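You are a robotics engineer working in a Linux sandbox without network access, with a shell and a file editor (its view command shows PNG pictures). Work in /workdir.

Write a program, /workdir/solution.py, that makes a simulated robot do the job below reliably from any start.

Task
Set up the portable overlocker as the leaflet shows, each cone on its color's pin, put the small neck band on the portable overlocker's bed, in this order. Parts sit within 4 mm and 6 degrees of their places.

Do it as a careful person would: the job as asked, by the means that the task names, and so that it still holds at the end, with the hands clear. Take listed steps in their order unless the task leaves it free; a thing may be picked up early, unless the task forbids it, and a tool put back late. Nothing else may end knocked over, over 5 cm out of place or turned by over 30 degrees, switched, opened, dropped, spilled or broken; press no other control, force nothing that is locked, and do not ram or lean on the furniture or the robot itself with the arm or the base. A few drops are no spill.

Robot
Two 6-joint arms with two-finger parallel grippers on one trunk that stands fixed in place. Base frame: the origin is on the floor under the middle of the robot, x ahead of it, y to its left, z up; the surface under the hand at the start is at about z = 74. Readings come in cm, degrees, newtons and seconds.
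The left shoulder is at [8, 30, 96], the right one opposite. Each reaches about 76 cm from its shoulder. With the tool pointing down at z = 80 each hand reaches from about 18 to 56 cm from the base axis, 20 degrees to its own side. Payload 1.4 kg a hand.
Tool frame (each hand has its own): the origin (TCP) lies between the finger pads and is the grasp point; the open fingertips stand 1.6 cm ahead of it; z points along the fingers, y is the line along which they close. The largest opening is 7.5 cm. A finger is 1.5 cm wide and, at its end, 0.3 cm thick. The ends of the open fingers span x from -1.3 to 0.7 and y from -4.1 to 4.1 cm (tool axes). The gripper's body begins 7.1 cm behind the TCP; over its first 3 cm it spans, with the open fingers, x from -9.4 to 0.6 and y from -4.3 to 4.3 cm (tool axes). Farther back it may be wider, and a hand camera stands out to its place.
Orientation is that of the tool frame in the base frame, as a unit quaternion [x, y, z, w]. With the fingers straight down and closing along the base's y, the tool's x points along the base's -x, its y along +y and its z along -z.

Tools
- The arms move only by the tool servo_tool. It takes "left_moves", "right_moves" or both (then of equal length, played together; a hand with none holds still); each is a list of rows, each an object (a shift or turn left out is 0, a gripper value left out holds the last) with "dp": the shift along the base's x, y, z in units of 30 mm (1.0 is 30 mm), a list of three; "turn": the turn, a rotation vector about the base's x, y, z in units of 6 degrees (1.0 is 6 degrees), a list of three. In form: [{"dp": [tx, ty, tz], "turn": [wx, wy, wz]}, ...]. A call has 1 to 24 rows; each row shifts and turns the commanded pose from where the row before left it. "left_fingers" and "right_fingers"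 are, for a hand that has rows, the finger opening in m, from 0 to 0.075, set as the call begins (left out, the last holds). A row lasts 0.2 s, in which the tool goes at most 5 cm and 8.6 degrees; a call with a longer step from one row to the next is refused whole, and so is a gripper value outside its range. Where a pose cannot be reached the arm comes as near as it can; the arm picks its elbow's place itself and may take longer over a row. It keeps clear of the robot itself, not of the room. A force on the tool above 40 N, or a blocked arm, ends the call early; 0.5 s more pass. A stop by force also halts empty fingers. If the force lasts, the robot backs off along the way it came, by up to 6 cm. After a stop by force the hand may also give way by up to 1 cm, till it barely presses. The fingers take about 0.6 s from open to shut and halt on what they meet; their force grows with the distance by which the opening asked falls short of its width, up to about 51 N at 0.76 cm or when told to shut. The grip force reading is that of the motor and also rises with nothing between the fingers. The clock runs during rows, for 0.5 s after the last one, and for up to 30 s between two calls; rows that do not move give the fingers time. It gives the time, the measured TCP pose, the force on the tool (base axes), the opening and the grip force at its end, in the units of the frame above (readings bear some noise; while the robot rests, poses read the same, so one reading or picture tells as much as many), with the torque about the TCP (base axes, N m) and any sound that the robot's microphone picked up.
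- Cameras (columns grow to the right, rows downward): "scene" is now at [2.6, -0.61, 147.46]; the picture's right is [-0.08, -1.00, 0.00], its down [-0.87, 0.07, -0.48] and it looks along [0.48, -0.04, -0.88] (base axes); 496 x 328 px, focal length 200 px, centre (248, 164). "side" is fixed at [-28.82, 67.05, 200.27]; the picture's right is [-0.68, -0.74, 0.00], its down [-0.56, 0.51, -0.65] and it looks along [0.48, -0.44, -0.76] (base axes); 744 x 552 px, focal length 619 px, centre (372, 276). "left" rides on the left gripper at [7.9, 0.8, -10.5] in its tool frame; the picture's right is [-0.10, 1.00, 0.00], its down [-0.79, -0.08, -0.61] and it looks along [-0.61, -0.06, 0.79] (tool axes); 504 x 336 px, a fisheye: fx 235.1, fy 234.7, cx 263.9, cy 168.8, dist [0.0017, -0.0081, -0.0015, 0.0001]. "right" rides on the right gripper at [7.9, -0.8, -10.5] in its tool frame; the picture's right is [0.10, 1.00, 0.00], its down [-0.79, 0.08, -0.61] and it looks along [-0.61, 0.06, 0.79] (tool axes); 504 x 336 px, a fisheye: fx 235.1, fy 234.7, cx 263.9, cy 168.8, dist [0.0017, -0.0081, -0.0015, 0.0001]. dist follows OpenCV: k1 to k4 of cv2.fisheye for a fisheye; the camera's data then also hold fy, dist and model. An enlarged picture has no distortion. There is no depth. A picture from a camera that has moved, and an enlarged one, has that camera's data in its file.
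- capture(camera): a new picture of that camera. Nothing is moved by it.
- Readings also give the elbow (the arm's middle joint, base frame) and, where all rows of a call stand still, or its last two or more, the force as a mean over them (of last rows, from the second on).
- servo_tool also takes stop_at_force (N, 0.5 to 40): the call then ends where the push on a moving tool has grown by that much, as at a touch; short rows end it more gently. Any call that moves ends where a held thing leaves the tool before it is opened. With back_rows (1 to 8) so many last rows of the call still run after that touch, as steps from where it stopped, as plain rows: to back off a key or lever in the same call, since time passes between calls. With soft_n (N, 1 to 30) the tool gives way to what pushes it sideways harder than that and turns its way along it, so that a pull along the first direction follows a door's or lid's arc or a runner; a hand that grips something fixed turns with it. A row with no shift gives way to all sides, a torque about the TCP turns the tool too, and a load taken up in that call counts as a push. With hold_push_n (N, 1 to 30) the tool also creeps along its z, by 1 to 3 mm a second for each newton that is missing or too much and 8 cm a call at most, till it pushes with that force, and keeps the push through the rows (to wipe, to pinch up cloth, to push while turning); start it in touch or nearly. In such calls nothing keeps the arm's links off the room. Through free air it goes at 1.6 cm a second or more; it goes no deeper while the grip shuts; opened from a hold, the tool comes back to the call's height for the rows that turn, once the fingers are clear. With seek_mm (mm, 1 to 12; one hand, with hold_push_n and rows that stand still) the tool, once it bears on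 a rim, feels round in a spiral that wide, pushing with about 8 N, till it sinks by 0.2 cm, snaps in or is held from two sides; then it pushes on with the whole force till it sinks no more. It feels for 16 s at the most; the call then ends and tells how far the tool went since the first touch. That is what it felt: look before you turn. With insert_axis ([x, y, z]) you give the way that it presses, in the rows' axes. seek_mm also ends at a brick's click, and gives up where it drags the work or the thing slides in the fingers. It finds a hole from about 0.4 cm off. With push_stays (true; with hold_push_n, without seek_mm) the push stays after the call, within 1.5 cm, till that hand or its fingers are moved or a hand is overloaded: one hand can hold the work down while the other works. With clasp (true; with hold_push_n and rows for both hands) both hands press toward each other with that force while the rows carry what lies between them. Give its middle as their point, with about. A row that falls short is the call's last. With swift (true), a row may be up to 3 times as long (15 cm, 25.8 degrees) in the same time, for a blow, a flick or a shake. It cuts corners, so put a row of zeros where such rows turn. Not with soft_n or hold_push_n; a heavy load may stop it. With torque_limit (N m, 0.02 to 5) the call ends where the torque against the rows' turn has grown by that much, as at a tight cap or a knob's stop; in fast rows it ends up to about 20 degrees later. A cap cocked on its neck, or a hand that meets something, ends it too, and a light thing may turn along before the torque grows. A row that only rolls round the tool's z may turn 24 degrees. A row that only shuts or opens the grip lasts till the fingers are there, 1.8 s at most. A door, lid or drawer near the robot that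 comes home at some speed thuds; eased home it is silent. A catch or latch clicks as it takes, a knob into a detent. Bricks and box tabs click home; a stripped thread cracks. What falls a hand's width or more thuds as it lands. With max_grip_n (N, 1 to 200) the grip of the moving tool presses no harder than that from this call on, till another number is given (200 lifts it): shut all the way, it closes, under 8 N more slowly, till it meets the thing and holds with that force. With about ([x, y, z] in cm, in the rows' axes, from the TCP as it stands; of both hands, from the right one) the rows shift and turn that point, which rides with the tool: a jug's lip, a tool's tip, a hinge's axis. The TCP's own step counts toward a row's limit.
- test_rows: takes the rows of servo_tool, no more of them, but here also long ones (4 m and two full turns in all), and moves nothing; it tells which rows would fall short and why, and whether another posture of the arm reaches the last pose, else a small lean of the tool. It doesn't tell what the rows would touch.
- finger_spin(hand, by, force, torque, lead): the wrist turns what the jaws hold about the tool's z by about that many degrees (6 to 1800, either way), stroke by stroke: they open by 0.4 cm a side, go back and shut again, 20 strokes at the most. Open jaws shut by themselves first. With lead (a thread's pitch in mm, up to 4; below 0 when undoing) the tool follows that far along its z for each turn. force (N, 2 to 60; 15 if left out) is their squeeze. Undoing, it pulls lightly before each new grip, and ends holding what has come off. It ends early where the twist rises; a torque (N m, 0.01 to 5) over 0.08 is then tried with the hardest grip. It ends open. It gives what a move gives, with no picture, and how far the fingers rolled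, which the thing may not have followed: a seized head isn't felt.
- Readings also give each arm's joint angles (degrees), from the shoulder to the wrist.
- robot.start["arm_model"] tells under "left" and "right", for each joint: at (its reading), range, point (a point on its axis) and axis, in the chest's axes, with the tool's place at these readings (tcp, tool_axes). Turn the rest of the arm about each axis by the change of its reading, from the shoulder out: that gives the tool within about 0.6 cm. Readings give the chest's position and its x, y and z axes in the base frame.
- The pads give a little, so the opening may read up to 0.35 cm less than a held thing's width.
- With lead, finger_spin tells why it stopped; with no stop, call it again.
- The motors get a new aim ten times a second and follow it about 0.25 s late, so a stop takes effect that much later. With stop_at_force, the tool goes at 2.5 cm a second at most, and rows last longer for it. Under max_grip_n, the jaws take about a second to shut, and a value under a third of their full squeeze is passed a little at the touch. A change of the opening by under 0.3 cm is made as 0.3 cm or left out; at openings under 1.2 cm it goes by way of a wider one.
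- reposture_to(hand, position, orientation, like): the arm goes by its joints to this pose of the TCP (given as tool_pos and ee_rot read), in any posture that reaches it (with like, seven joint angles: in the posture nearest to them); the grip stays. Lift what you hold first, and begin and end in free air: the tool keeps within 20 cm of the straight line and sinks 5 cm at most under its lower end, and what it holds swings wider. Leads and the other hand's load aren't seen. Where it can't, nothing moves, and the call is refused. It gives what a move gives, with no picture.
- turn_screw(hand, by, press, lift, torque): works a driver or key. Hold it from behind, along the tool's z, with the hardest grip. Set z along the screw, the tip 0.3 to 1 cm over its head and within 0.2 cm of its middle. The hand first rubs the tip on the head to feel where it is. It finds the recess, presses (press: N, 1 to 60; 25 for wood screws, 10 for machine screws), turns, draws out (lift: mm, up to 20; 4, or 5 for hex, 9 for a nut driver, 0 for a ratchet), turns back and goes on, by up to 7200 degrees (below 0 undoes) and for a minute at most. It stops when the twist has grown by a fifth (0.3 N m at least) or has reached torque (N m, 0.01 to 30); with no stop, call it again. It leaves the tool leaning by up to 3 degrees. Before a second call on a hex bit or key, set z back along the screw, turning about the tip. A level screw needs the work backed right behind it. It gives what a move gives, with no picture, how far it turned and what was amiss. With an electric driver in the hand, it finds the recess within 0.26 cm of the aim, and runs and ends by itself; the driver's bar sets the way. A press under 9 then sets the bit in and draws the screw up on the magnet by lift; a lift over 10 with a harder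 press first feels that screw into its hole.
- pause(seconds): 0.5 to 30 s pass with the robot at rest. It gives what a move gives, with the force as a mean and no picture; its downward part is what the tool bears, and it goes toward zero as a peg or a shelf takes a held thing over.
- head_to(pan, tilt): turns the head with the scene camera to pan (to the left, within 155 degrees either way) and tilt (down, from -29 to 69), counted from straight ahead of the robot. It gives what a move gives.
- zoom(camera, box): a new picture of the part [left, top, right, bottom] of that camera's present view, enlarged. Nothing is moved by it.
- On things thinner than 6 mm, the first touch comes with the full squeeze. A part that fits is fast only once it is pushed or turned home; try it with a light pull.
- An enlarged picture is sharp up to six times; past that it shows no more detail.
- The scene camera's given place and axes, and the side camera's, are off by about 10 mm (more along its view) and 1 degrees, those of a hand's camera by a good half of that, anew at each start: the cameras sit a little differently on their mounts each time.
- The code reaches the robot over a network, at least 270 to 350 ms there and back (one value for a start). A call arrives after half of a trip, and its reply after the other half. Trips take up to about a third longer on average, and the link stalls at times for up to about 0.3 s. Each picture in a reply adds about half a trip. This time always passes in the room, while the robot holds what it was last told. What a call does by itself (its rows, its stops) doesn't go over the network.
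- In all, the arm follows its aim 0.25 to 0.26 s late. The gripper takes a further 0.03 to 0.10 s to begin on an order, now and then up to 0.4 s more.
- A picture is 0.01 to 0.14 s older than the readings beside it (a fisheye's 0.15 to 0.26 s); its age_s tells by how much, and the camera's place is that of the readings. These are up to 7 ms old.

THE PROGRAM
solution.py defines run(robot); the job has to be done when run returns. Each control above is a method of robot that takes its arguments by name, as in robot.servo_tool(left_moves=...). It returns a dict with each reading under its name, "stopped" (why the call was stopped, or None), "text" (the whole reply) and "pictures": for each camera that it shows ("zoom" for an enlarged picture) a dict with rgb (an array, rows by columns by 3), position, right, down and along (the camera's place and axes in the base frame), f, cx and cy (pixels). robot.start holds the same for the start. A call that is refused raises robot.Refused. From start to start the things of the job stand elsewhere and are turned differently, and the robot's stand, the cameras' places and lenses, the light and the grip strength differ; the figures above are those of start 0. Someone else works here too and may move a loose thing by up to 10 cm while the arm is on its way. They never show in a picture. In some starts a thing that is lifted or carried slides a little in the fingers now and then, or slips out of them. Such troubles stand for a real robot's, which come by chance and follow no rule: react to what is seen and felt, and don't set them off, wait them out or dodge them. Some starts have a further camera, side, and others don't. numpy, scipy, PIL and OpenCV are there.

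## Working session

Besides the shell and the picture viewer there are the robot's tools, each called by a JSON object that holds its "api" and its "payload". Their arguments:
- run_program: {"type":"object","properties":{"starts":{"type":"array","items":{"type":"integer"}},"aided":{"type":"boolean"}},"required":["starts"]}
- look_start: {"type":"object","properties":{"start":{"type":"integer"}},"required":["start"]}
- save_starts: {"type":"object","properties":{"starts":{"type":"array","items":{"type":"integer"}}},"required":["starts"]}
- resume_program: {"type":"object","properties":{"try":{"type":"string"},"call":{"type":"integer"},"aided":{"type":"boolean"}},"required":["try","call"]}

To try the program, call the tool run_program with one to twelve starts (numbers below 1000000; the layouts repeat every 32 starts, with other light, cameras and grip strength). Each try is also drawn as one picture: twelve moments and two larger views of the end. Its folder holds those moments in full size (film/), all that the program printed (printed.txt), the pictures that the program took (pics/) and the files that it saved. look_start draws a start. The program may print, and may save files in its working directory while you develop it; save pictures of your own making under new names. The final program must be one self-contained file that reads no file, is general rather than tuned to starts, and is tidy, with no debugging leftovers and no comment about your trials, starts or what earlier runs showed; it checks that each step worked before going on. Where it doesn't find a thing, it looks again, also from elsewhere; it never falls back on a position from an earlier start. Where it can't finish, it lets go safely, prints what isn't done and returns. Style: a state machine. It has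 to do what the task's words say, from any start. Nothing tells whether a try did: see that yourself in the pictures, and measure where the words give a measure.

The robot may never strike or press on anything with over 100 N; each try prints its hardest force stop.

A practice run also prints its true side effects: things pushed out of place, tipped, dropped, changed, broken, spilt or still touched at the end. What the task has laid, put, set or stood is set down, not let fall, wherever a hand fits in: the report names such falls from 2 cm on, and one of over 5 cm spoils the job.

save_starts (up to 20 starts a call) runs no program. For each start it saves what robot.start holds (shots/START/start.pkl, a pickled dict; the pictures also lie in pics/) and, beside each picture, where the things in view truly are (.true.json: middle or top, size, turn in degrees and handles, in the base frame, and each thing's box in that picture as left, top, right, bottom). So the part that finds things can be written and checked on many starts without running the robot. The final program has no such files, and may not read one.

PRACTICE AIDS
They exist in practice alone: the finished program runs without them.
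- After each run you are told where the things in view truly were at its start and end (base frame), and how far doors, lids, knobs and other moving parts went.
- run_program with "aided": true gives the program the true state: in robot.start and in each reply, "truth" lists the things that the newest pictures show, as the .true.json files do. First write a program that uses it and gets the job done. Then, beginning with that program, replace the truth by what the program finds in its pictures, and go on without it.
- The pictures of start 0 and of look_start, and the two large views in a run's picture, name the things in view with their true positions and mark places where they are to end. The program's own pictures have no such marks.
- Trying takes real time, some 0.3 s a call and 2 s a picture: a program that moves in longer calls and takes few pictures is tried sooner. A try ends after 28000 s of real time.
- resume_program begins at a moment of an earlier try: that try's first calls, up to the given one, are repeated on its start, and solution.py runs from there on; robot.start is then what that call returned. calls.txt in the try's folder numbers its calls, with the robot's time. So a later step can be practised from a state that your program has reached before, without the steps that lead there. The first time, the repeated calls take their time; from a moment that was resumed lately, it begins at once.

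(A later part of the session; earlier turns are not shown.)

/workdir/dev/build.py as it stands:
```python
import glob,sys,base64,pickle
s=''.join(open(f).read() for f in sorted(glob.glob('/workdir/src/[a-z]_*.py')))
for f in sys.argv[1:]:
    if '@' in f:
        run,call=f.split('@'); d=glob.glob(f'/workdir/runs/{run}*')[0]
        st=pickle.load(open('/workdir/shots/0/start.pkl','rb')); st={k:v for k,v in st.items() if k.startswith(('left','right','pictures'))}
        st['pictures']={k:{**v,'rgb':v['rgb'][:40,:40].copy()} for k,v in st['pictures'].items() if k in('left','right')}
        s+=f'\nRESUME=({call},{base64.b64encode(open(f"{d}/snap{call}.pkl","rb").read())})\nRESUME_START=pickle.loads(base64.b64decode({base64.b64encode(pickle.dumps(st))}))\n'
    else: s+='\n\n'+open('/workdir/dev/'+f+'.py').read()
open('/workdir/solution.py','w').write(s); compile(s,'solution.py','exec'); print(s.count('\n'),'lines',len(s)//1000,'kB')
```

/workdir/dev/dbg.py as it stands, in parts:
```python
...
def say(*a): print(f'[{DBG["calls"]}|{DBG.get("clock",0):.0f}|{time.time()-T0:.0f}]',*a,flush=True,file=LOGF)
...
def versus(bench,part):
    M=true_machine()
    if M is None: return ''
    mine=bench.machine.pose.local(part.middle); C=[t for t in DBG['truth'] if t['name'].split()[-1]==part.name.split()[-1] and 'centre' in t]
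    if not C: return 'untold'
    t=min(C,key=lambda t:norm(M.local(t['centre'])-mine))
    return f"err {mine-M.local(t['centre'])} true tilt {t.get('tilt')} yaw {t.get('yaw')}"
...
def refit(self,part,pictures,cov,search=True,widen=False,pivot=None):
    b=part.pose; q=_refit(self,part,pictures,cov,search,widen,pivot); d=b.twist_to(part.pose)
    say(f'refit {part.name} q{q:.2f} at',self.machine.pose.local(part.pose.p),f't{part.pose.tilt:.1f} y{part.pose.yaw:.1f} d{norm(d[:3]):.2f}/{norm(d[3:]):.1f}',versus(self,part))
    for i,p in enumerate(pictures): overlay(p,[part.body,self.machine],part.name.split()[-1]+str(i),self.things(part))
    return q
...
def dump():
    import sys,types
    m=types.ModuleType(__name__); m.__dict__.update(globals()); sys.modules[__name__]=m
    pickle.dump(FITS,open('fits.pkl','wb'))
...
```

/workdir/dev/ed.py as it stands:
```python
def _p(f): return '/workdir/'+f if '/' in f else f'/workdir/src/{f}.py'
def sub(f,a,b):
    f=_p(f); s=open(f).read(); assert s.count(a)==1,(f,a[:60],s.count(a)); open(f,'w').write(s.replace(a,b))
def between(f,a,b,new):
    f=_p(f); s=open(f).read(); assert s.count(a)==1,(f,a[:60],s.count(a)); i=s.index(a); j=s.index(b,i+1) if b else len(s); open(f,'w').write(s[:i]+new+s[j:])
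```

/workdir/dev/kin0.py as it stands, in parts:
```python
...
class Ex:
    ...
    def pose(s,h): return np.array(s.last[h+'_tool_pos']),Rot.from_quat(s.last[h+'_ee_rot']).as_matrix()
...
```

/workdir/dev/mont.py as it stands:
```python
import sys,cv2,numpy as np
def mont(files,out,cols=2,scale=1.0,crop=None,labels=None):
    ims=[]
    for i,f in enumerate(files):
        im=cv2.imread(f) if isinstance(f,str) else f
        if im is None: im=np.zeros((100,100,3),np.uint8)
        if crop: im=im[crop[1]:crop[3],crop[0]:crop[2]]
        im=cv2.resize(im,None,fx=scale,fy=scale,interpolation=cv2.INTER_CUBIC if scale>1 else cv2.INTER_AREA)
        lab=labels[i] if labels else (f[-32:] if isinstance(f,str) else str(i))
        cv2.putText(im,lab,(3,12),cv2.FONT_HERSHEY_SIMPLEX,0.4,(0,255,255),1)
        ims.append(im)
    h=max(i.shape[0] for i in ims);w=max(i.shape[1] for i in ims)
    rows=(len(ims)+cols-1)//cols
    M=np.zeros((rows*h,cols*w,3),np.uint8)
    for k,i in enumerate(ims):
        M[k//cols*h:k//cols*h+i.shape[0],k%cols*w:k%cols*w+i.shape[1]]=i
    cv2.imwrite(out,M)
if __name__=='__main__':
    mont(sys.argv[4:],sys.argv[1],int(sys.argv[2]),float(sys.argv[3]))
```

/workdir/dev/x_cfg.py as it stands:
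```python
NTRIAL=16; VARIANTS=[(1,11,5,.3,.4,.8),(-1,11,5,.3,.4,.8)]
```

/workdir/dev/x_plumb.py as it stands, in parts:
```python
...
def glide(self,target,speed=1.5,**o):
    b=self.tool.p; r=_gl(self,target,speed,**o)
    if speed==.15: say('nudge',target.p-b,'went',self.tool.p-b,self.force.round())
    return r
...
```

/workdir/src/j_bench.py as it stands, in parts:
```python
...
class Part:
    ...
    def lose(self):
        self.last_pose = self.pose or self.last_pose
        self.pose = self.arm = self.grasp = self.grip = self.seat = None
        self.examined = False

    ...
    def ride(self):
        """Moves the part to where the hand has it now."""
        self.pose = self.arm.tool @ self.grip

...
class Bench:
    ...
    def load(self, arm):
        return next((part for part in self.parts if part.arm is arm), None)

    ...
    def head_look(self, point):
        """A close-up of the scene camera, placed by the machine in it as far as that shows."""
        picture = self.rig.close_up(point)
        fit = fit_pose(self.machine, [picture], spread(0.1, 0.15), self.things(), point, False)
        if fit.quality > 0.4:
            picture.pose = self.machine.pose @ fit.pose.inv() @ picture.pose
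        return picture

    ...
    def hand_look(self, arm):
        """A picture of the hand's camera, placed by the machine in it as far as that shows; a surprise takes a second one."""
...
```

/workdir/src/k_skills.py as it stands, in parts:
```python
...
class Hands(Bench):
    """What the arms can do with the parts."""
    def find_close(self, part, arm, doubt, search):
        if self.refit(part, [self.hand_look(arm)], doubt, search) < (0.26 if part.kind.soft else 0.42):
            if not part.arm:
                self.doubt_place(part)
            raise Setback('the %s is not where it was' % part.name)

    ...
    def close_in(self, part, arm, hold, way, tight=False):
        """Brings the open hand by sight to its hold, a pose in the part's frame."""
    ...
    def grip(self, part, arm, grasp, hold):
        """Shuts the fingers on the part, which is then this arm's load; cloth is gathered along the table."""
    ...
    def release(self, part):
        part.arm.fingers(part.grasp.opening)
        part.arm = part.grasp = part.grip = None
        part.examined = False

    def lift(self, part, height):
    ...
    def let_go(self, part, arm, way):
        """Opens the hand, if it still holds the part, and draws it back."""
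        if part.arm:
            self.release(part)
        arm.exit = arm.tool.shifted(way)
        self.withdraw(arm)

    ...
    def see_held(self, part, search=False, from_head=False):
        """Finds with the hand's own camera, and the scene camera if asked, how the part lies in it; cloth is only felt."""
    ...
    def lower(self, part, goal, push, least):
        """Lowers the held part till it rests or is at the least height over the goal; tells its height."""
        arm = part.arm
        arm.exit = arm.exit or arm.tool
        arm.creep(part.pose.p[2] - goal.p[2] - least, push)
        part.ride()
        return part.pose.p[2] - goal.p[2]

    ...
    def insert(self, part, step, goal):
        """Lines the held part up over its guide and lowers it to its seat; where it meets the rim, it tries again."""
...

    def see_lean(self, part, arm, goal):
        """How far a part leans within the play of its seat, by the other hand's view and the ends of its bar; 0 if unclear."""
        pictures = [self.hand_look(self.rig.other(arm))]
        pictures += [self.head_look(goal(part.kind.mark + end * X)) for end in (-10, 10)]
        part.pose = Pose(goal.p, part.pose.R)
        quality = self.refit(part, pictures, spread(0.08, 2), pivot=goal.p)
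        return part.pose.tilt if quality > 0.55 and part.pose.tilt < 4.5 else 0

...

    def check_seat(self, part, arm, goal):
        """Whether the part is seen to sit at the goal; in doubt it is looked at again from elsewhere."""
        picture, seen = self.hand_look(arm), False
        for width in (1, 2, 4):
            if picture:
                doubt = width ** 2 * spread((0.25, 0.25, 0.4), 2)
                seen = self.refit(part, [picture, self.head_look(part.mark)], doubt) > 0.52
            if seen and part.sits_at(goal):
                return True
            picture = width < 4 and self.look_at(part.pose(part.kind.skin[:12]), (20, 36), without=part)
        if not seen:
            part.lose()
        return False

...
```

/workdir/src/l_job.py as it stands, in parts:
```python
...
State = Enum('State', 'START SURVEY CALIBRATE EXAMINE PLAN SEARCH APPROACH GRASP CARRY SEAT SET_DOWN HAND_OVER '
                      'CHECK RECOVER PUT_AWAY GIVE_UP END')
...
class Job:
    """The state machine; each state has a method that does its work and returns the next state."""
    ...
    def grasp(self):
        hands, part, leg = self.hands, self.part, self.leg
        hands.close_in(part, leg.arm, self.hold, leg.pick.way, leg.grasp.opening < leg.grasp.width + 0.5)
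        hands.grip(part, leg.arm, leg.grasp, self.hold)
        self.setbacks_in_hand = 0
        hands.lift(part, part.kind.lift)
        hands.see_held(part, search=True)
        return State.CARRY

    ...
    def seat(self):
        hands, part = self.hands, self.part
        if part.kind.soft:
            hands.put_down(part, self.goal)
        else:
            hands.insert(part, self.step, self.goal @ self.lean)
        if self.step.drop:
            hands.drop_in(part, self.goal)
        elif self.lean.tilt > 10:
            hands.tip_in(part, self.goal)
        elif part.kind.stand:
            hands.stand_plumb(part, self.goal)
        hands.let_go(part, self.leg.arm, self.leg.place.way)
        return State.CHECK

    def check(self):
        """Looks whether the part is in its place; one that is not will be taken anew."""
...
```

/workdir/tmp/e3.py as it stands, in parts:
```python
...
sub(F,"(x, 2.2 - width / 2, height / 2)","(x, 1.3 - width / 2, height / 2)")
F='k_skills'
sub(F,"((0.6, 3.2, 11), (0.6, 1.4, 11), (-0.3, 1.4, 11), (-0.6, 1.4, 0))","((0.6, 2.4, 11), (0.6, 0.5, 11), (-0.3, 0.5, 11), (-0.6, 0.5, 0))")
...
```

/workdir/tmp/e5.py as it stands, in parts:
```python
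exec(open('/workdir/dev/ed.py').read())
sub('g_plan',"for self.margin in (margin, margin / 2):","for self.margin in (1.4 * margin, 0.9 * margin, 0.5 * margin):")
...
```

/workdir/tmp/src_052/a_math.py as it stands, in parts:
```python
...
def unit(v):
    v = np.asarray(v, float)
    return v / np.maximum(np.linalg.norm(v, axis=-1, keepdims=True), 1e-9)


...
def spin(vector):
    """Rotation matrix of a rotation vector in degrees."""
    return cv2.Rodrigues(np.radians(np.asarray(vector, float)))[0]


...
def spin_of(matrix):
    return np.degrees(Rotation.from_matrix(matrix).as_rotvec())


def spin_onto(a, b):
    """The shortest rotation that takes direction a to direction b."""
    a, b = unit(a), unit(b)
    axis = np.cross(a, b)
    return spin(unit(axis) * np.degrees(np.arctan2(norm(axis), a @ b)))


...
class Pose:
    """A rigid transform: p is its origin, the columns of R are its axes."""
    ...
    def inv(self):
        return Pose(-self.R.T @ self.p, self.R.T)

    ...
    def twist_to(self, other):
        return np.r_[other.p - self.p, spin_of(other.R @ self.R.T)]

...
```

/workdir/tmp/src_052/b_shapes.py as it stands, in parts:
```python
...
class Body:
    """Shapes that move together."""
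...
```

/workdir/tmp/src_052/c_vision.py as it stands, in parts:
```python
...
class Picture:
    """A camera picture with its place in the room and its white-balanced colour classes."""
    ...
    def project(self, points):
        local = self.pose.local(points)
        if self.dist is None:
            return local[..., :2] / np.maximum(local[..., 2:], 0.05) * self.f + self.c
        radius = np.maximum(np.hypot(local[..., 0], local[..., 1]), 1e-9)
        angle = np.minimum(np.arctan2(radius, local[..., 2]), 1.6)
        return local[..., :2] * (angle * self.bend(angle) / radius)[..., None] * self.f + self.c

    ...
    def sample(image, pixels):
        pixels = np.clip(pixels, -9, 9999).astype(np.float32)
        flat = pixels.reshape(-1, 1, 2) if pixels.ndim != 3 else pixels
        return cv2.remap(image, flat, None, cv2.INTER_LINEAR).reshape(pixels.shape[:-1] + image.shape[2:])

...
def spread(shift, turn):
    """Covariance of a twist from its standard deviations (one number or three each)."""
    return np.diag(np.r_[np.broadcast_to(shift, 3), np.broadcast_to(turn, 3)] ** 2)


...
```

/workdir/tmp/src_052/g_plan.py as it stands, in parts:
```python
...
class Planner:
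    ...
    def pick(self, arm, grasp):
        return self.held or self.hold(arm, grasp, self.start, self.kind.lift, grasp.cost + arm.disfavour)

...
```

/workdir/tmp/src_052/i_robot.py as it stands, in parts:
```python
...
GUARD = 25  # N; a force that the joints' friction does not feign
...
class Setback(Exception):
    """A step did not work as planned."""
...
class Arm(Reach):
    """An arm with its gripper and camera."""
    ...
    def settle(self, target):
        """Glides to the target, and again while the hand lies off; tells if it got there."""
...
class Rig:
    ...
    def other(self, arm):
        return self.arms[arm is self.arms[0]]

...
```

View /workdir/tmp/m.png

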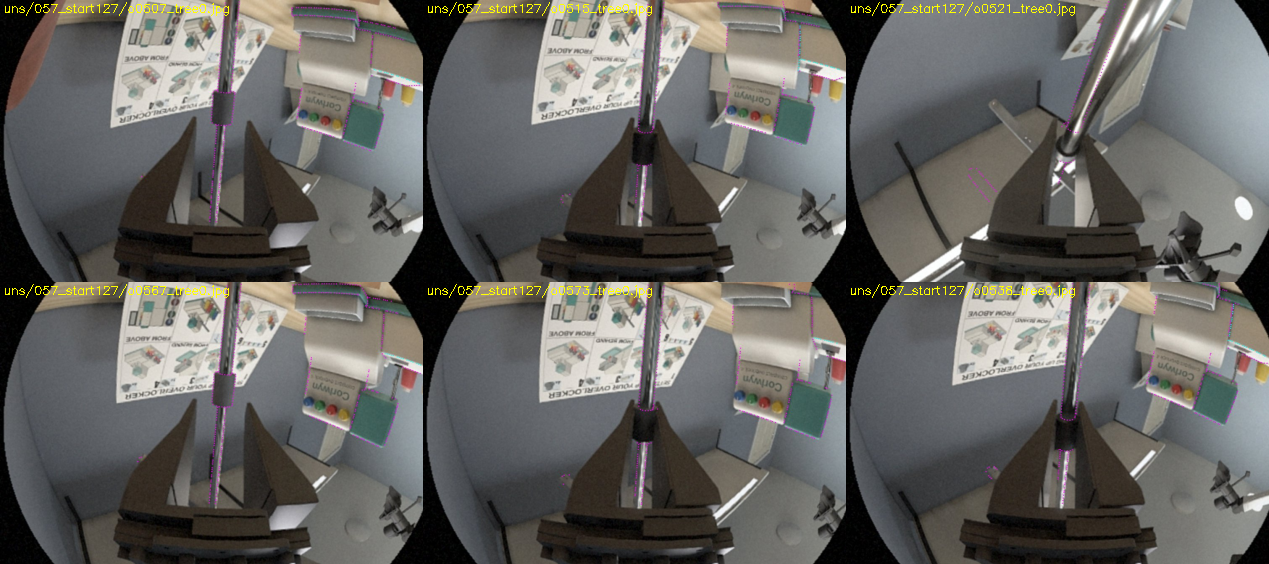

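```bash
cd /workdir && grep 'PLAN thread' runs/057_start127/log.txt | cut -c1-140; sed -n 1,133p src/c_vision.py; sed -n '/^class Impression/,/^def supports/p' src/h_survey.py
```

```text
[496|854|628] == PLAN thread tree 1.6 right w1.45 [ 57.64 -46.58  74.62] 1.0(t75 h45) 0.6(t76 h50) final  
[521|909|686] == PLAN thread tree 6.0 right w1.45 [49.84 14.59 90.32] None 0.5(t83 h19) via [34.  16.  82.8] 150/0 air 
[558|983|798] == PLAN thread tree 2.2 right w1.45 [ 55.34 -42.66  74.85] 0.6(t75 h36) 0.6(t76 h50) final  


# --------------------------------------------------------------------------- pictures

CONE_COLOURS = ('blue', 'green', 'red', 'yellow')
COLOUR_NAMES = CONE_COLOURS + ('teal', 'white', 'grey', 'pale', 'dark', 'metal', 'lit')
HUES = {  # hue, its half range and the least saturation
    'blue': (218, 18, 0.36), 'green': (137, 20, 0.28), 'red': (356, 12, 0.36), 'yellow': (50, 11, 0.52),
    'teal': (178, 19, 0.22), 'wood': (37, 18, 0.15)}


def ramp(value, zero, one):
    return np.clip((value - zero) / (one - zero), 0, 1)


CLIPPED = 248


def white_in(rgb):
    """The colour of well-lit white in a picture that shows some."""
    pixels = np.asarray(rgb)[::2, ::2].reshape(-1, 3) + 1.0
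    least = pixels.min(1)
    low, high = np.percentile(least, [95, 99])
    white = np.median(pixels[(least >= low) & (least <= high)], 0)
    for _ in range(3):
        shade = pixels / white
        plain = pixels[(np.ptp(shade, axis=1) < 0.13 * shade.max(1)) & (shade.min(1) > 0.6) & (pixels.max(1) < CLIPPED)]
        if len(plain) > 100:
            cast = np.median(plain / plain.mean(1, keepdims=True), 0)
            white = cast * white.min() / cast.min()
    return white


def round_kernel(radius):
    return cv2.getStructuringElement(cv2.MORPH_ELLIPSE, (2 * radius + 1,) * 2)


class Picture:
    """A camera picture with its place in the room and its white-balanced colour classes."""

    def __init__(self, data, white=None):
        self.rgb = np.asarray(data['rgb'])
        self.f = np.array([data['f'], data.get('fy', data['f'])], float)
        self.c = np.array([data['cx'], data['cy']], float) - 0.5
        self.dist = data.get('dist')
        u, _, v = np.linalg.svd(np.array([data['right'], data['down'], data['along']], float).T)
        self.given = self.pose = Pose(data['position'], u @ v)
        self.image = cv2.GaussianBlur(self.rgb.astype(np.float32), (0, 0), 0.6)
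        self.free = np.ones(self.rgb.shape[:2], np.uint8)
        self.free[:2], self.free[-2:], self.free[:, :2], self.free[:, -2:] = 0, 0, 0, 0
        if self.dist is not None:
            rows, columns = np.indices(self.free.shape)
            self.free[np.hypot(columns - self.c[0], rows - self.c[1]) > 1.06 * self.f[0]] = 0
        self.white = np.asarray(white_in(self.rgb) if white is None else white, np.float32)
        self.hue, self.saturation, self.value = cv2.split(cv2.cvtColor((self.image + 2) / self.white, cv2.COLOR_RGB2HSV))
        self.blockers, self.classes = [], {}

    def colour(self, name, blur=0.0):
        """How much each pixel looks like the colour, from 0 to 1."""
        if (name, blur) not in self.classes:
            if blur:
                share = cv2.GaussianBlur(self.colour(name), (0, 0), blur)
            elif name in HUES:
                hue, spread, least = HUES[name]
                share = (ramp(np.abs(wrap(self.hue - hue)), spread + 4, spread - 4)
                         * ramp(self.saturation, least - 0.07, least + 0.07) * ramp(self.value, 0.1, 0.2))
            elif name == 'white':
                share = ramp(self.saturation, 0.32, 0.2) * ramp(self.value, 0.34, 0.58) * (1 - self.colour('wood'))
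            elif name == 'grey':
                cold = ramp(np.abs(wrap(self.hue - 215)), 70, 40)
                bright = ramp(self.value - 0.2 * cold * ramp(self.saturation, 0.02, 0.08), 0.75, 0.9)
                share = (ramp(self.saturation - 0.1 * cold, 0.28, 0.16) * ramp(self.value, 0.08, 0.22)
                         * (1 - 0.6 * bright) * (1 - self.colour('wood')))
            elif name == 'pale':
                share = np.maximum(self.colour('white'), 0.35 * self.colour('grey'))
            elif name == 'dark':
                share = ramp(self.value, 0.5, 0.28) * ramp(self.saturation * self.value, 0.2, 0.1)
            elif name == 'lit':
                share = ramp(self.value / cv2.GaussianBlur(self.value, (0, 0), 3), 0.98, 1.07)
            else:
                share = np.full_like(self.hue, 0.5)
            self.classes[name, blur] = share.astype(np.float32)
        return self.classes[name, blur]

    def bend(self, angle):
        k, square = self.dist, angle * angle
        return 1 + square * (k[0] + square * (k[1] + square * (k[2] + square * k[3])))

    def project(self, points):
        local = self.pose.local(points)
        if self.dist is None:
            return local[..., :2] / np.maximum(local[..., 2:], 0.05) * self.f + self.c
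        radius = np.maximum(np.hypot(local[..., 0], local[..., 1]), 1e-9)
        angle = np.minimum(np.arctan2(radius, local[..., 2]), 1.6)
        return local[..., :2] * (angle * self.bend(angle) / radius)[..., None] * self.f + self.c

    def rays(self, pixels):
        flat = (np.asarray(pixels, float) - self.c) / self.f
        if self.dist is None:
            return unit(np.concatenate([flat, np.ones_like(flat[..., :1])], -1)) @ self.pose.R.T
        angle = radius = np.maximum(np.linalg.norm(flat, axis=-1, keepdims=True), 1e-9)
        for _ in range(4):
            angle = radius / self.bend(angle)
        return np.concatenate([flat / radius * np.sin(angle), np.cos(angle)], -1) @ self.pose.R.T

    def on_level(self, pixels, z):
        """Where the pixels' rays meet the level plane at height z."""
        rays = self.rays(pixels)
        return self.pose.p + rays * ((z - self.pose.p[2]) / np.minimum(rays[..., 2:], -1e-3))

    @staticmethod
    def sample(image, pixels):
        pixels = np.clip(pixels, -9, 9999).astype(np.float32)
        flat = pixels.reshape(-1, 1, 2) if pixels.ndim != 3 else pixels
        return cv2.remap(image, flat, None, cv2.INTER_LINEAR).reshape(pixels.shape[:-1] + image.shape[2:])

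    def shows(self, pixels):
        return self.sample(self.free, pixels) > 0 if len(pixels) else np.zeros(0, bool)

    def silhouette(self, body, margin=0):
        """A mask of the pixels that the body covers."""
        mask = np.zeros_like(self.free)
        for piece in (piece for shape in body.solids for piece in shape.pieces):
            points = body.pose(piece)
            points = points[self.pose.local(points)[:, 2] > 0.5]
            if len(points) > 2:
                hull = cv2.convexHull((8 * np.clip(self.project(points), -4000, 4000)).round().astype(np.int32))
                cv2.fillConvexPoly(mask, hull, 1, shift=3)
        return cv2.dilate(mask, round_kernel(margin)) > 0


# --------------------------------------------------------------------------- fitting models to pictures

class Impression:
    """What is kept of a picture to tell later where the same view has changed."""

    def __init__(self, picture):
        self.centre, self.tones = picture.c, np.log(cv2.GaussianBlur(picture.image, (0, 0), 1.5) + 25)

    def changes(self, before):
        warp = np.c_[np.eye(2), self.centre - before.centre]
        change = self.tones - cv2.warpAffine(before.tones, warp, self.tones.shape[1::-1], borderMode=cv2.BORDER_REPLICATE)
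        return grown(opened(np.abs(change - np.median(change, (0, 1))).max(2) > 0.13, 3), 5)


def supports(picture, pixel, height, bodies):
```

```bash
cd /workdir && python - <<'E'
import json,glob,numpy as np
for s in range(32):
    T={}
    for f in glob.glob(f'shots/{s}/pics/*.true.json')+glob.glob(f'shots/{s}/*.true.json'):
        d=json.load(open(f)); d=d if isinstance(d,list) else d.get('things',d)
        for t in d: T[t['name']]=t
    if s==0: print(T['fittings board'],T['thread tree'])
    if 'fittings board' in T and 'thread tree' in T:
        b,t=T['fittings board'],T['thread tree']; a=np.radians(t['yaw']); d=np.array(b['centre'])-t['centre']
        e=np.array(T['bed extension']['centre'])-t['centre']
        r=lambda d:np.round([d[0]*np.cos(a)+d[1]*np.sin(a),-d[0]*np.sin(a)+d[1]*np.cos(a)],1)
        print(s,r(d),r(e),t['yaw'],t.get('tilt'),end=' | ')
E
```

```text
{'name': 'fittings board', 'centre': [51.5, -33.4, 76.0], 'size': [21.0, 21.0, 4.0], 'yaw': -86.0, 'tilt': 0, 'foot_top_z': [74.0, 78.0]} {'name': 'thread tree', 'centre': [52.1, -41.1, 89.0], 'size': [26.4, 1.5, 28.4], 'yaw': 4.0, 'tilt': 1, 'foot_top_z': [74.8, 103.2], 'box': [2, 201, 6, 209]}
0 [-0.1  7.7] [-0.1 14.9] 4.0 1 | 1 [0.  7.8] [ 0. 15.] 0.0 1 | 2 [-0.1  7.8] [-0.1 15. ] -2.0 1 | 3 [0.  7.7] [-0.1 14.9] 9.0 1 | 4 [0.1 7.7] [ 0.1 14.9] -3.0 1 | 6 [0.  7.7] [ 1.3 16.2] 0.0 1 | 7 [-0.1  7.8] [ 7.4 14. ] 3.0 1 | 8 [0.  7.7] [ 0.  14.9] 0.0 1 | 9 [-0.   7.7] [-0.1 14.9] 2.0 1 | 11 [0.  7.8] [ 1.3 15.2] 12.0 1 | 12 [0.  7.7] [ 0.1 14.9] 4.0 1 | 13 [0.  7.8] [ 0.  14.9] 7.0 1 | 15 [-0.   7.8] [-0. 15.] -7.0 1 | 16 [-0.1  7.7] [-0.1 14.9] -2.0 1 | 17 [-0.   7.7] [ 0.1 14.9] -9.0 1 | 19 [-0.   7.7] [ 0.1 14.9] 5.0 1 | 20 [-0.   7.8] [ 0. 15.] -3.0 1 | 21 [-0.   7.7] [ 3.9 14.7] -3.0 1 |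 22 [0.1 7.8] [ 0.1 15. ] -1.0 1 | 24 [-0.1  7.7] [-0.1 14.9] 4.0 1 | 26 [-0.   7.7] [-0.  14.9] -4.0 1 | 27 [0.  7.7] [ 0.  14.9] 4.0 1 | 28 [0.1 7.8] [ 0.1 15. ] 2.0 1 | 29 [-0.   7.7] [-0.1 15. ] -6.0 1 | 30 [-0.1  7.8] [-0. 15.] 1.0 1 | 
```

```bash
cd /workdir && cat > dev/x_board.py <<'E'
def grasp(self):
    hands, part, leg = self.hands, self.part, self.leg; arm=leg.arm
    hands.close_in(part, arm, self.hold, leg.pick.way, False)
    for n,lean in enumerate(LEANS):
        hands.grip(part, arm, leg.grasp, self.hold)
        foot=part.pose.p; side=part.pose.R[:,1]*np.sign(part.pose.R[1,1]); home=arm.tool
        a=hands.head_look(foot+3*Z); say('LEAN',lean,versus(hands,part),arm.force)
        if lean:
            b=arm.tool; arm.glide(Pose(foot,spin(lean*np.cross(Z,side)))@Pose(-foot)@arm.tool,0.3); part.ride(); say('leant',b.twist_to(arm.tool))
        b=arm.tool; hands.lift(part,part.kind.lift); say('lifted',b.twist_to(arm.tool),arm.force)
        c=hands.head_look(foot+3*Z); hands.see_held(part,True)
        say('BOARD',[(t['centre'],t['tilt'],t['yaw']) for t in DBG['truth'] if 'fittings' in t['name']])
        for k,p in enumerate((a,c)): cv2.imwrite(f'b{n}_{k}.png',p.rgb[...,::-1])
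        pickle.dump([(p.pose,p.c,p.f) for p in (a,c)]+[foot],open(f'b{n}.pkl','wb')) if 0 else None
        try: hands.insert(part,self.step,hands.block.pose)
        except Setback as e: say(e)
        hands.release(part); hands.find_close(part,arm,spread(0.5,2),True); hands.block=Body(part.kind.stand,part.pose)
        arm.settle(part.pose@self.hold)
    return State.END
Job.grasp=grasp
E
echo "LEANS=[0,2.5,2.5,0,-2,2.5]" > dev/x_cfg.py; python dev/build.py dbg x_cfg x_board 057_start127@496
```

```text
2904 lines 26425 kB
```

{"api": "resume_program", "payload": {"try": "057_start127", "call": 496, "aided": true}}

```text
start 127: the program ran to its end; ended at 1404 s after 333 calls; force stops 0; side effects: none; picture: runs/058_start127/film.png
truly, at the start (base frame, cm): cone holder middle [32.6, 28.0, 76.5], turned 90.0 degrees; thread cone middle [60.1, 19.0, 80.4], turned -146.0 degrees; cone holder middle [32.6, 19.4, 76.5], turned 90.0 degrees; thread cone middle [49.2, 30.3, 80.4], turned 104.0 degrees; cone holder middle [39.6, 28.0, 76.5], turned 90.0 degrees; thread cone middle [56.6, 28.1, 80.4], turned 90.0 degrees; cone holder middle [39.6, 19.4, 76.5], turned 90.0 degrees; thread cone middle [47.6, 19.1, 80.4], turned 90.0 degrees; thread tree middle [56.4, -47.2, 89.0], turned -5.0 degrees; bed extension middle [58.7, -32.6, 78.4], turned -95.0 degrees; trim catcher middle [56.9, -40.5, 76.8], turned -5.0 degrees; small neck band middle [36.5, -34.3, 74.2], its own corners [[33.0, -42.2, 74.1], [39.6, -42.3, 74.1], [39.9, -42.2, 74.2], [33.3, -42.2, 74.3]], 55% lying open; portable overlocker's bed top [36.7, -8.3, 83.5], turned 0.0 degrees; cone board middle [45.1, 23.6, 75.1], turned -90.0 degrees; grey cardigan middle [59.5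, 45.9, 76.8], its own corners (two of the hem, then the upper outer ends) [[60.3, 53.3, 74.3], [66.5, 38.0, 74.3], [59.4, 40.4, 74.5], [53.8, 46.1, 74.2]], the middle of its top edge [65.3, 48.6, 74.2], 16% lying open; orange shorts middle [57.5, -59.5, 78.2], its own corners (two of the hem, then the upper outer ends) [[52.7, -56.7, 74.1], [56.1, -65.1, 74.1], [61.3, -61.9, 74.4], [61.2, -57.0, 74.1]], the middle of its top edge [64.9, -57.5, 74.2], 19% lying open
truly, at the end (base frame, cm): cone holder middle [35.6, 8.7, 79.2], turned 70.0 degrees; thread cone middle [35.5, 8.5, 83.5], turned -171.0 degrees; cone holder middle [42.5, 8.6, 79.2], turned 94.0 degrees; thread cone middle [42.5, 8.6, 83.5], turned 69.0 degrees; cone holder middle [60.0, 8.7, 79.2], turned 69.0 degrees; thread cone middle [53.0, 8.4, 83.5], turned 70.0 degrees; cone holder middle [52.9, 8.6, 79.2], turned 80.0 degrees; thread cone middle [60.1, 8.6, 83.5], turned 86.0 degrees; thread tree middle [48.3, -32.7, 78.1], turned -60.0 degrees; bed extension middle [34.5, -8.3, 79.8], turned 0.0 degrees; trim catcher middle [57.4, -21.1, 77.2], turned 0.0 degrees; small neck band middle [35.8, -35.1, 74.2], its own corners [[32.0, -42.8, 74.1], [38.6, -43.2, 74.1], [38.8, -43.1, 74.2], [32.2, -42.9, 74.3]], 56% lying open; portable overlocker's bed top [36.7, -8.3, 83.5], turned 0.0 degrees
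setback: the thread tree is not where it was
setback: no way to bring the thread tree to its place
setback: the grasp missed the thread tree
setback: the grasp missed the thread tree
setback: the grasp missed the thread tree
not done: thread tree, neck band
real 742s, cpu 109s, 829 calls, 352 MB
```

```bash
cd /workdir && dev/lg 058_start127 learn | sed 's/refit thread tree//' | cut -c1-120; python dev/mont.py tmp/m.png 4 0.6 runs/058_start127/b?_?.png
```

```text
[496|0|353] == PLAN thread tree 1.6 right w1.45 [57.64 -46.58 74.62] 1.0(t75 h45) 0.6(t76 h50) final 
[501|874|362]  q0.80 at [8.81 -56.31 0.51] t0.9 y-3.6 d0.15/1.9 err [-0.1 -0.25 -0.3 ] T 2 yaw -5.0
[505|880|365]  q0.72 at [8.73 -56.23 0.74] t1.1 y-3.6 d0.26/0.3 err [-0.17 -0.23 -0.06] T 2 yaw -5.0
[509|886|367] grip 1.41 of 1.45
[510|886|368] LEAN 0 err [-0.18 -0.23 -0.06] T 2 yaw -5.0 [2. -1.1 -0.2]
[511|889|369] lifted [0.06 0.03 5.2 0.03 0.27 -0.06] [-0.4 0.1 -2.4]
[515|892|373]  q0.79 at [8.25 -56.89 6.12] t4.0 y-2.8 d0.94/3.9 err [-0.04 -0.14 0.18] T 3 yaw -3.0
[515|892|373] BOARD [([57.0, -39.5, 76.0], 0, -95.0)]
[518|895|375]  q0.76 at [8.27 -56.85 6.17] t4.1 y-2.6 d0.03/0.2 err [-0.1 -0.08 0.13] T 3 yaw -3.0
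[525|902|380]  q0.76 at [8.86 -56.17 5.32] t0.7 y-5.2 d0.03/0.1 err [-0.04 -0.08 0.02] T 1 yaw -5.0
[531|916|387] lower F3 from [0.05 0.03 3.42] h 3.30 [0.46 0.39] [-1. 1. 5.]
[535|919|389]  q0.77 at [8.85 -55.73 4.7 ] t0.3 y-3.9 d0.07/0.3 err [0.08 0.04 0.1 ] T 1 yaw -4.0
[539|923|393]  q0.77 at [8.65 -56.24 4.99] t1.1 y-5.1 d0.03/0.1 err [0.02 0.03 0.19] T 0 yaw -5.0
[543|932|397] lower F3 from [0.01 -0.25 3.46] h 0.11 [0.26 0.14] [-5. 3. 4.]
[547|935|400]  q0.77 at [8.96 -56.15 0.92] t0.6 y-4.2 d0.20/0.3 err [0.14 0.05 0.12] T 0 yaw -5.0
[549|939|401] grip 1.41 of 1.45
[550|939|402] LEAN 2.5 err [0.06 0.13 0.12] T 0 yaw -5.0 [-2.7 4. 1. ]
[551|941|403] leant [0.01 0.55 0.02 -1.79 -0.01 0.05]
[552|944|404] lifted [0.03 -0.04 4.96 -0.54 0.71 -0.37] [0.4 0.6 -3.3]
[556|946|407]  q0.78 at [8.76 -56.53 6.02] t3.7 y-4.2 d0.29/1.0 err [0.1 -0.02 0.29] T 3 yaw -5.0
[556|946|407] BOARD [([56.8, -39.4, 76.0], 0, -95.0)]
[559|949|410]  q0.79 at [8.75 -56.55 6.04] t3.9 y-4.0 d0.07/0.3 err [0.11 -0. 0.31] T 3 yaw -5.0
[564|954|413]  q0.81 at [8.89 -56.17 5.34] t0.4 y-4.1 d0.03/0.1 err [0.01 -0.11 0.34] T 1 yaw -5.0
[569|967|420] lower F3 from [0.25 -0.04 3.62] h 3.25 [0.58 0.25] [-3. 2. 5.]
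[573|970|423]  q0.76 at [9.08 -56.02 4.94] t0.6 y-3.6 d0.07/0.3 err [0.15 0.12 0.34] T 1 yaw -4.0
[577|974|426]  q0.75 at [9.07 -55.92 5.3 ] t1.0 y-4.0 d0.13/0.6 err [0.13 0.15 0.39] T 1 yaw -5.0
[582|987|434] lower F3 from [0.03 -0.15 3.4 ] h 3.24 [0.45 0.29] [-2. 0. 4.]
[586|990|437]  q0.75 at [8.96 -56.12 5.01] t0.6 y-3.7 d0.19/0.8 err [0.05 0.17 0.41] T 1 yaw -5.0
[590|994|440]  q0.75 at [8.85 -56.15 5.31] t0.7 y-3.9 d0.03/0.2 err [0.03 0.18 0.31] T 0 yaw -5.0
[595|1007|446] lower F3 from [-0.12 -0.18 3.39] h 3.25 [0.27 0.15] [-1. -1. 4.]
[599|1011|449]  q0.80 at [8.72 -56.18 4.84] t0.2 y-4.4 d0.16/0.5 err [0.1 0.17 0.24] T 1 yaw -5.0
[603|1014|453]  q0.78 at [8.8 -56.17 5.46] t0.8 y-4.3 d0.14/0.1 err [0.04 0.13 0.36] T 1 yaw -5.0
[608|1027|460] lower F3 from [-0.06 -0.07 3.47] h 3.22 [0.27 0.23] [-2. 3. 4.]
[612|1031|462]  q0.78 at [8.91 -55.81 5.07] t0.8 y-4.0 d0.05/0.3 err [0.03 0.09 0.37] T 1 yaw -5.0
[616|1035|466]  q0.76 at [8.83 -56.06 5.27] t0.7 y-4.7 d0.21/0.9 err [0.12 0.19 0.37] T 0 yaw -5.0
[621|1048|473] lower F3 from [0.21 0.12 3.45] h 3.25 [0.55 0.43] [-1. -1. 5.]
[625|1051|476]  q0.76 at [9.11 -55.88 5.06] t1.0 y-4.0 d0.16/0.7 err [0.07 0.18 0.36] T 1 yaw -5.0
[629|1055|479]  q0.84 at [9.16 -56.3 5.56] t0.9 y-4.3 d0.04/0.2 err [-0. 0.06 0.26] T 1 yaw -5.0
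[635|1068|486] lower F3 from [0.1 -0.2 3.39] h 3.24 [0.51 0.22] [-1. -1. 5.]
[639|1072|489]  q0.78 at [9.06 -56.2 5.06] t0.4 y-4.2 d0.10/0.4 err [0.07 0.21 0.36] T 1 yaw -5.0
[641|1073|491]  q0.76 at [8.7 -56.29 5.42] t0.4 y-4.3 d0.13/0.3 err [0.03 -0.04 0.32] T 1 yaw -5.0
[646|1087|499] lower F3 from [0.02 -0.54 3.48] h 3.29 [0.34 -0.14] [-2. 0. 4.]
[650|1090|502]  q0.79 at [8.96 -56.36 4.9 ] t1.0 y-4.2 d0.13/0.3 err [0.14 0.2 0.39] T 2 yaw -4.0
[654|1094|505]  q0.79 at [9.12 -56.18 5.24] t1.2 y-4.3 d0.06/0.3 err [0.08 0.28 0.34] T 1 yaw -5.0
[658|1105|512] lower F3 from [0.28 0.09 3.44] h 3.21 [0.72 0.42] [-4. 3. 3.]
[659|1106|513] the thread tree does not go in
[663|1110|516]  q0.54 at [8.86 -56.33 5.34] t3.3 y-3.9 d0.83/3.3 err [1.35 1.49 1.52] T 12 yaw -31.0
[666|1115|518] grip 1.11 of 1.45
[667|1115|518] LEAN 2.5 err [1.65 1.5 1.52] T 10 yaw -31.0 [-2.7 5.3 0.3]
[668|1117|519] leant [0.04 0.65 0.03 -1.51 -0.18 0.19]
[669|1120|520] lifted [-0.03 -0.08 5.04 -0.45 0.68 -0.39] [-0.5 0.1 -2.8]
[673|1122|523]  q0.70 at [7.63 -56.38 9.32] t5.5 y-4.0 d1.56/5.2 err [0.28 0.5 0.35] T 8 yaw -32.0
[673|1122|523] BOARD [([56.9, -39.4, 76.0], 0, -95.0)]
[686|1139|537]  q0.45 at [8.33 -56.73 9.18] t6.5 y-3.9 d0.79/3.8 err [0.05 -0.03 0.09] T 8 yaw -32.0
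[698|1152|547]  q0.39 at [8.46 -55.98 10.11] t4.8 y-4.1 d0.76/2.0 err [-0.21 0.17 0.16] T 5 yaw -32.0
[710|1163|556]  q0.38 at [8.36 -56.07 9.32] t4.6 y-5.6 d0.16/1.5 err [-0.2 0.07 0.08] T 5 yaw -32.0
[722|1175|566]  q0.38 at [8.93 -56.68 9.63] t2.1 y-3.7 d0.29/1.4 err [-0.18 0.13 0.12] T 3 yaw -30.0
[725|1186|570] lower F3 from [-0.16 0.14 3.5 ] h -1.37 [-0.04 0.36] [3. -3. 2.]
[729|1190|573]  q0.83 at [8.88 -55.78 4.16] t7.8 y-3.7 d0.25/3.7 err [0.15 0.17 0.13] T 8 yaw -31.0
[731|1194|575] grip 1.15 of 1.45
[732|1194|575] LEAN 0 err [1.64 1.69 0.43] T 12 yaw -31.0 [-4.4 3.1 0.5]
[733|1197|576] lifted [0.11 0.03 5.37 -0.18 -0.24 -0.04] [-4.8 5.4 -1.4]
[737|1200|579]  q0.61 at [8.91 -55.77 9.55] t7.8 y-3.7 d0.08/0.3 err [1.61 1.81 0.42] T 12 yaw -31.0
[737|1200|579] BOARD [([56.9, -39.4, 76.0], 0, -95.0)]
[744|1205|585]  q0.23 at [8.91 -55.77 9.55] t7.8 y-3.7 d0.00/0.0 err [1.51 1.81 0.42] T 12 yaw -31.0
[744|1205|586] the thread tree is not in the hand as it was
[748|1212|589]  q0.29 at [8.46 -55.24 9.49] t9.0 y-3.6 d0.70/1.2 err [4.9 4.15 2.21] T 16 yaw -28.0
[748|1212|589] == RECOVER thread tree
[758|1227|611] survey M [48.9 9.64 74. ] -0.0 lost [] heaps 3
[758|1227|625] !! SETBACK no way to bring the thread tree to its place
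[758|1227|625] == RECOVER thread tree
[765|1227|646] survey M [48.9 9.64 74. ] -0.0 lost [] heaps 3
[765|1227|657] == PLAN thread tree 4.3 right w1.4 [65.71 -3.62 73.73] 0.9(t62 h-3) 0.4(t60 h30) via [34. -8. 88.8] 30/0 
[770|1292|667]  q0.49 at [16.76 -13.76 -0.76] t1.6 y-0.5 d0.70/1.8 err [15.77 27.7 9.34] T 76 yaw -60.0
[775|1299|671]  q0.57 at [16.5 -13.59 -0.68] t1.0 y-0.3 d0.32/1.6 err [15.77 27.58 9.42] T 76 yaw -60.0
[779|1307|675] grip 3.59 of 1.4
[779|1307|675] == RECOVER thread tree
[788|1314|681] survey M [48.9 9.64 74. ] -0.0 lost [] heaps 3
[788|1314|693] == PLAN thread tree 4.7 right w1.4 [65.63 -3.6 73.39] 0.9(t61 h-3) 0.4(t60 h30) via [34. -8. 88.8] 30/0 a
[793|1338|699]  q0.61 at [16.79 -13.61 -1.19] t0.8 y-0.6 d0.69/1.7 err [15.98 27.77 8.91] T 76 yaw -60.0
[798|1344|702]  q0.58 at [16.58 -13.55 -0.98] t1.4 y-0.0 d0.30/1.6 err [15.98 27.51 9.11] T 76 yaw -60.0
[803|1353|709] grip 3.59 of 1.4
[803|1353|709] == RECOVER thread tree
[812|1360|717] survey M [48.9 9.64 74. ] -0.0 lost [] heaps 3
[812|1360|728] == PLAN thread tree 5.1 right w1.4 [65.88 -3.49 73.24] 0.9(t60 h-2) 0.4(t60 h30) via [34. -8. 88.8] 30/0 
[817|1383|734]  q0.62 at [16.99 -13.89 -1.15] t1.4 y-0.4 d0.86/2.2 err [16.05 27.59 8.95] T 76 yaw -60.0
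[823|1390|738]  q0.57 at [16.97 -13.7 -1.16] t1.1 y-0.3 d0.20/0.8 err [16.12 27.61 8.93] T 76 yaw -60.0
[827|1398|740] grip 3.59 of 1.4
[827|1398|740] == RECOVER thread tree
```

View /workdir/tmp/m.png

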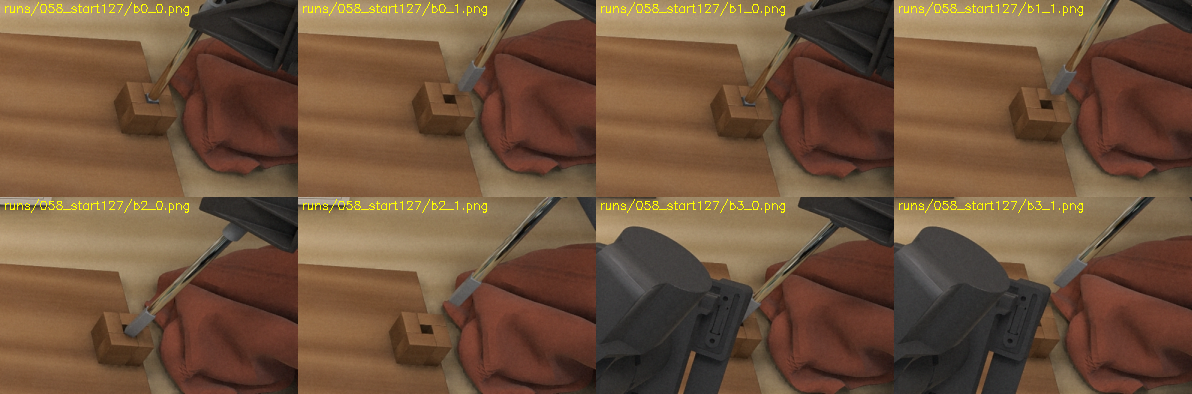

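```bash
cd /workdir && dev/lg 057_start125 learn | sed 's/refit thread tree//' | awk -F'[[|]' '($2>=535 && $2<=600)' | cut -c1-110; for s in 124 126 128 129; do dev/lg 057_start$s learn | awk '/PLAN thread/{f=0} /lower F3/{f=1;o=""} f&&/refit thread|grip/{match($0,/ t[0-9.]+ /); o=o (($0~/grip/)?" G":substr($0,RSTART,RLENGTH-1))} /PLAN neck/{print o}' | tail -1; done
```

```text
[545|988|764]  q0.85 at [-0.14 0.09 7.55] t0.4 y0.8 d0.14/0.3 err [0.01 -0.02 -0.05] T 1 yaw 1.0
[547|997|771] lower F3 from [-0.22 -0.05 3.28] h -0.18 [0.2 0.29] [-1. 0. 4.]
[552|999|778]  q0.91 at [0.02 0. 3.5 ] t1.1 y0.6 d0.02/2.0 err [-0.01 -0.03 0. ] T 1 yaw 0.0
[558|1005|788]  q0.91 at [0.02 0.01 3.52] t2.0 y0.5 d0.03/0.8 err [-0.04 -0.03 0.01] T 2 yaw 0.0
[564|1011|799]  q0.95 at [0.02 0.01 3.49] t0.4 y0.7 d0.02/1.6 err [0.02 0. -0.01] T 1 yaw 0.0
[570|1016|809]  q0.93 at [0.02 0.02 3.5 ] t0.2 y0.7 d0.03/0.4 err [-0.03 0.03 -0. ] T 0 yaw 0.0
[576|1022|816]  q0.94 at [0.04 0.02 3.48] t1.6 y0.6 d0.05/1.5 err [0.04 0.06 -0.03] T 2 yaw 0.0
[578|1028|817] grip 2.9 of 0.9
[578|1028|817] !! SETBACK the grasp missed the thread tree
[578|1028|817] == RECOVER thread tree
[589|1042|828] survey M [47.11 19.99 74. ] 0.3 lost [] heaps 3
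[589|1042|833] == PLAN thread tree 0.7 left w1.45 [47.15 20.02 77.48] 0.3(t84 h-39) 0.3(t83 h-40) final 
[592|1060|839]  q0.85 at [0.32 -0.02 3.41] t1.5 y-0.6 d0.28/3.2 err [-0.02 0.04 -0.09] T 3 yaw 0.0
[596|1062|843]  q0.89 at [0.09 0.18 3.44] t2.0 y-0.1 d0.30/1.2 err [-0.03 0.06 -0.07] T 3 yaw 0.0
 t1.1 t0.5 t0.2 t2.2 G t1.6 t0.4 t0.1 t0.5 t0.1
 t1.9 t0.6 t0.7 t0.5 t2.0 G t1.7 t1.4 t0.5 t0.9 t0.4 t0.6
 t0.4 t0.4 t0.2 t2.6 G t1.9 t0.8 t0.1 t0.1 t0.3
 t0.6 t0.4 t0.2 t1.3 G t1.2 t0.7 t0.5 t0.1 t2.6 G t2.5 t0.6 t0.3 t0.1 t0.5
```

```bash
cd /workdir && awk -F'[[|]' '($2>=570 && $2<=582)' runs/057_start125/log.txt | cut -c1-200; sed -n 570,582p runs/057_start125/calls.txt; grep 'PLAN thread' runs/057_start125/log.txt | cut -c1-140; python dev/mont.py tmp/m.png 3 0.42 runs/057_start125/o0576_tree*.jpg
```

```text
[570|1016|809] refit thread tree q0.93 at [0.02 0.02 3.5 ] t0.2 y0.7 d0.03/0.4 err [-0.03  0.03 -0.  ] true tilt 0 yaw 0.0
[576|1022|816] refit thread tree q0.94 at [0.04 0.02 3.48] t1.6 y0.6 d0.05/1.5 err [ 0.04  0.06 -0.03] true tilt 2 yaw 0.0
[578|1028|817] grip 2.9 of 0.9
[578|1028|817] !! SETBACK the grasp missed the thread tree
[578|1028|817] == RECOVER thread tree
570 1017.6 s zoom
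571 1020.2 s servo_tool
572 1020.5 s capture
573 1022.0 s pause
574 1022.4 s capture
575 1022.9 s zoom
576 1023.5 s zoom
577 1026.6 s servo_tool
578 1028.2 s servo_tool
579 1029.8 s servo_tool
580 1034.3 s servo_tool
581 1038.5 s servo_tool
582 1042.2 s servo_tool
[507|920|706] == PLAN thread tree 3.5 right w0.9 [ 56.17 -34.33  74.65] 2.3(t54 h54) 0.6(t55 h60) final  
[589|1042|833] == PLAN thread tree 0.7 left w1.45 [47.15 20.02 77.48] 0.3(t84 h-39) 0.3(t83 h-40) final  
```

View /workdir/tmp/m.png

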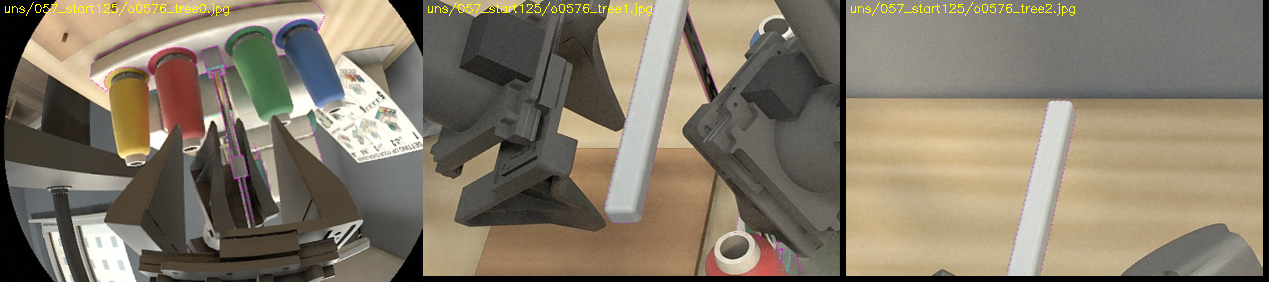

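```bash
cd /workdir && cat > tmp/e1.py <<'E'
exec(open('/workdir/dev/ed.py').read())
between('k_skills','    def see_lean(','    def check_seat(','''    def see_lean(self, part, arm, seat):
        """How far a part leans within the play of its seat, or else its stand, by its foot and its bar's ends; 0 if unclear."""
        foot = self.hand_look(self.rig.other(arm)) if seat else self.head_look(part.pose.p + 3 * Z)
        ends = [self.head_look(part.pose(part.kind.mark + end * X)) for end in (-10, 10)]
        part.pose = Pose(seat.p, part.pose.R) if seat else part.pose
        quality = self.refit(part, [foot, *ends], spread(0.08 if seat else (0.4, 0.4, 0.15), 2), pivot=part.pose.p)
        return part.pose.tilt if quality > 0.55 and part.pose.tilt < 4.5 else 0

    def plumb(self, part, seat=None):
        """Swings the held part about its foot till it is plumb."""
        for _ in range(4):
            if self.see_lean(part, part.arm, seat) < 0.35:
                break
            foot, righting = part.pose.p, spin(1.2 * spin_of(spin_onto(part.pose.R[:, 2], Z)))
            part.arm.glide(Pose(foot, righting) @ Pose(-foot) @ part.arm.tool, 0.15, stop_at_force=GUARD / 2)
            part.ride()

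    def stand_plumb(self, part, seat):
        """Lets go of a tall part with play in its seat so that it stays plumb; one that sinks aside is gripped again."""
        arm, grasp, hold = part.arm, part.grasp, None
        for _ in range(5):
            if hold:
                arm.glide(part.pose @ hold, 0.3, stop_at_force=GUARD / 2)
                self.grip(part, arm, grasp, hold)
            self.plumb(part, seat)
            hold = part.grip.inv()
            self.release(part)
            if self.see_lean(part, arm, seat) < 0.7:
                return

    def draw_out(self, part, way):
        """Draws a part plumb out of its stand; if the stand clings to its grey foot, both are put down again."""
        self.plumb(part)
        start = part.pose
        self.lift(part, part.kind.lift)
        picture = self.head_look(part.pose.p)
        across = unit(np.cross(part.pose.p - picture.pose.p, Z))
        points = part.pose.p + np.outer(np.linspace(0.8, 2.2, 8), Z) + np.linspace(-1.2, 1.2, 9)[:, None, None] * across
        tint = Picture.sample(picture.image, picture.project(points)) / self.rig.view.white
        if (np.ptp(tint, axis=2) < 0.3 * tint.max(2)).mean(1).max() < 0.4:
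            self.lower(part, start, 3, -0.5)
            self.let_go(part, part.arm, way)
            part.lose()
            raise Setback('the %s sticks in its stand' % part.name)

''')
sub('l_job','''        hands.lift(part, part.kind.lift)
        hands.see_held(part, search=True)
        return State.CARRY''','''        if part.kind.stand:
            hands.draw_out(part, leg.pick.way)
        else:
            hands.lift(part, part.kind.lift)
        hands.see_held(part, search=True)
        return State.CARRY''')
E
python tmp/e1.py
cat > dev/x_board.py <<'E'
_pl=Hands.plumb
def plumb(self,part,seat=None):
    _pl(self,part,seat)
    if not seat and LEANS:
        v=np.array(LEANS.pop(0),float); foot=part.pose.p; arm=part.arm; b=arm.tool
        if v.any(): arm.glide(Pose(foot,spin(np.cross(Z,np.r_[v,0])))@Pose(-foot)@arm.tool,0.3); part.ride(); say('LEANT',v,b.twist_to(arm.tool))
Hands.plumb=plumb
_do=Hands.draw_out
def draw_out(self,part,way):
    try: _do(self,part,way)
    finally: say('BOARD',[(t['centre'],t['tilt'],t['yaw']) for t in DBG['truth'] if 'fittings' in t['name']])
Hands.draw_out=draw_out
_chk=Job.check
def check(self):
    _chk(self); return State.END
Job.check=check
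_gl=Arm.glide
def glide(self,target,speed=1.5,**o):
    b=self.tool; r=_gl(self,target,speed,**o)
    if speed==.15: say('nudge',b.twist_to(target),'went',b.twist_to(self.tool))
    return r
Arm.glide=glide
E
echo "LEANS=[(3,-3),(3,3),(0,0)]" > dev/x_cfg.py; python dev/build.py dbg x_cfg x_board 057_start127@496
```

```text
2931 lines 26426 kB
```

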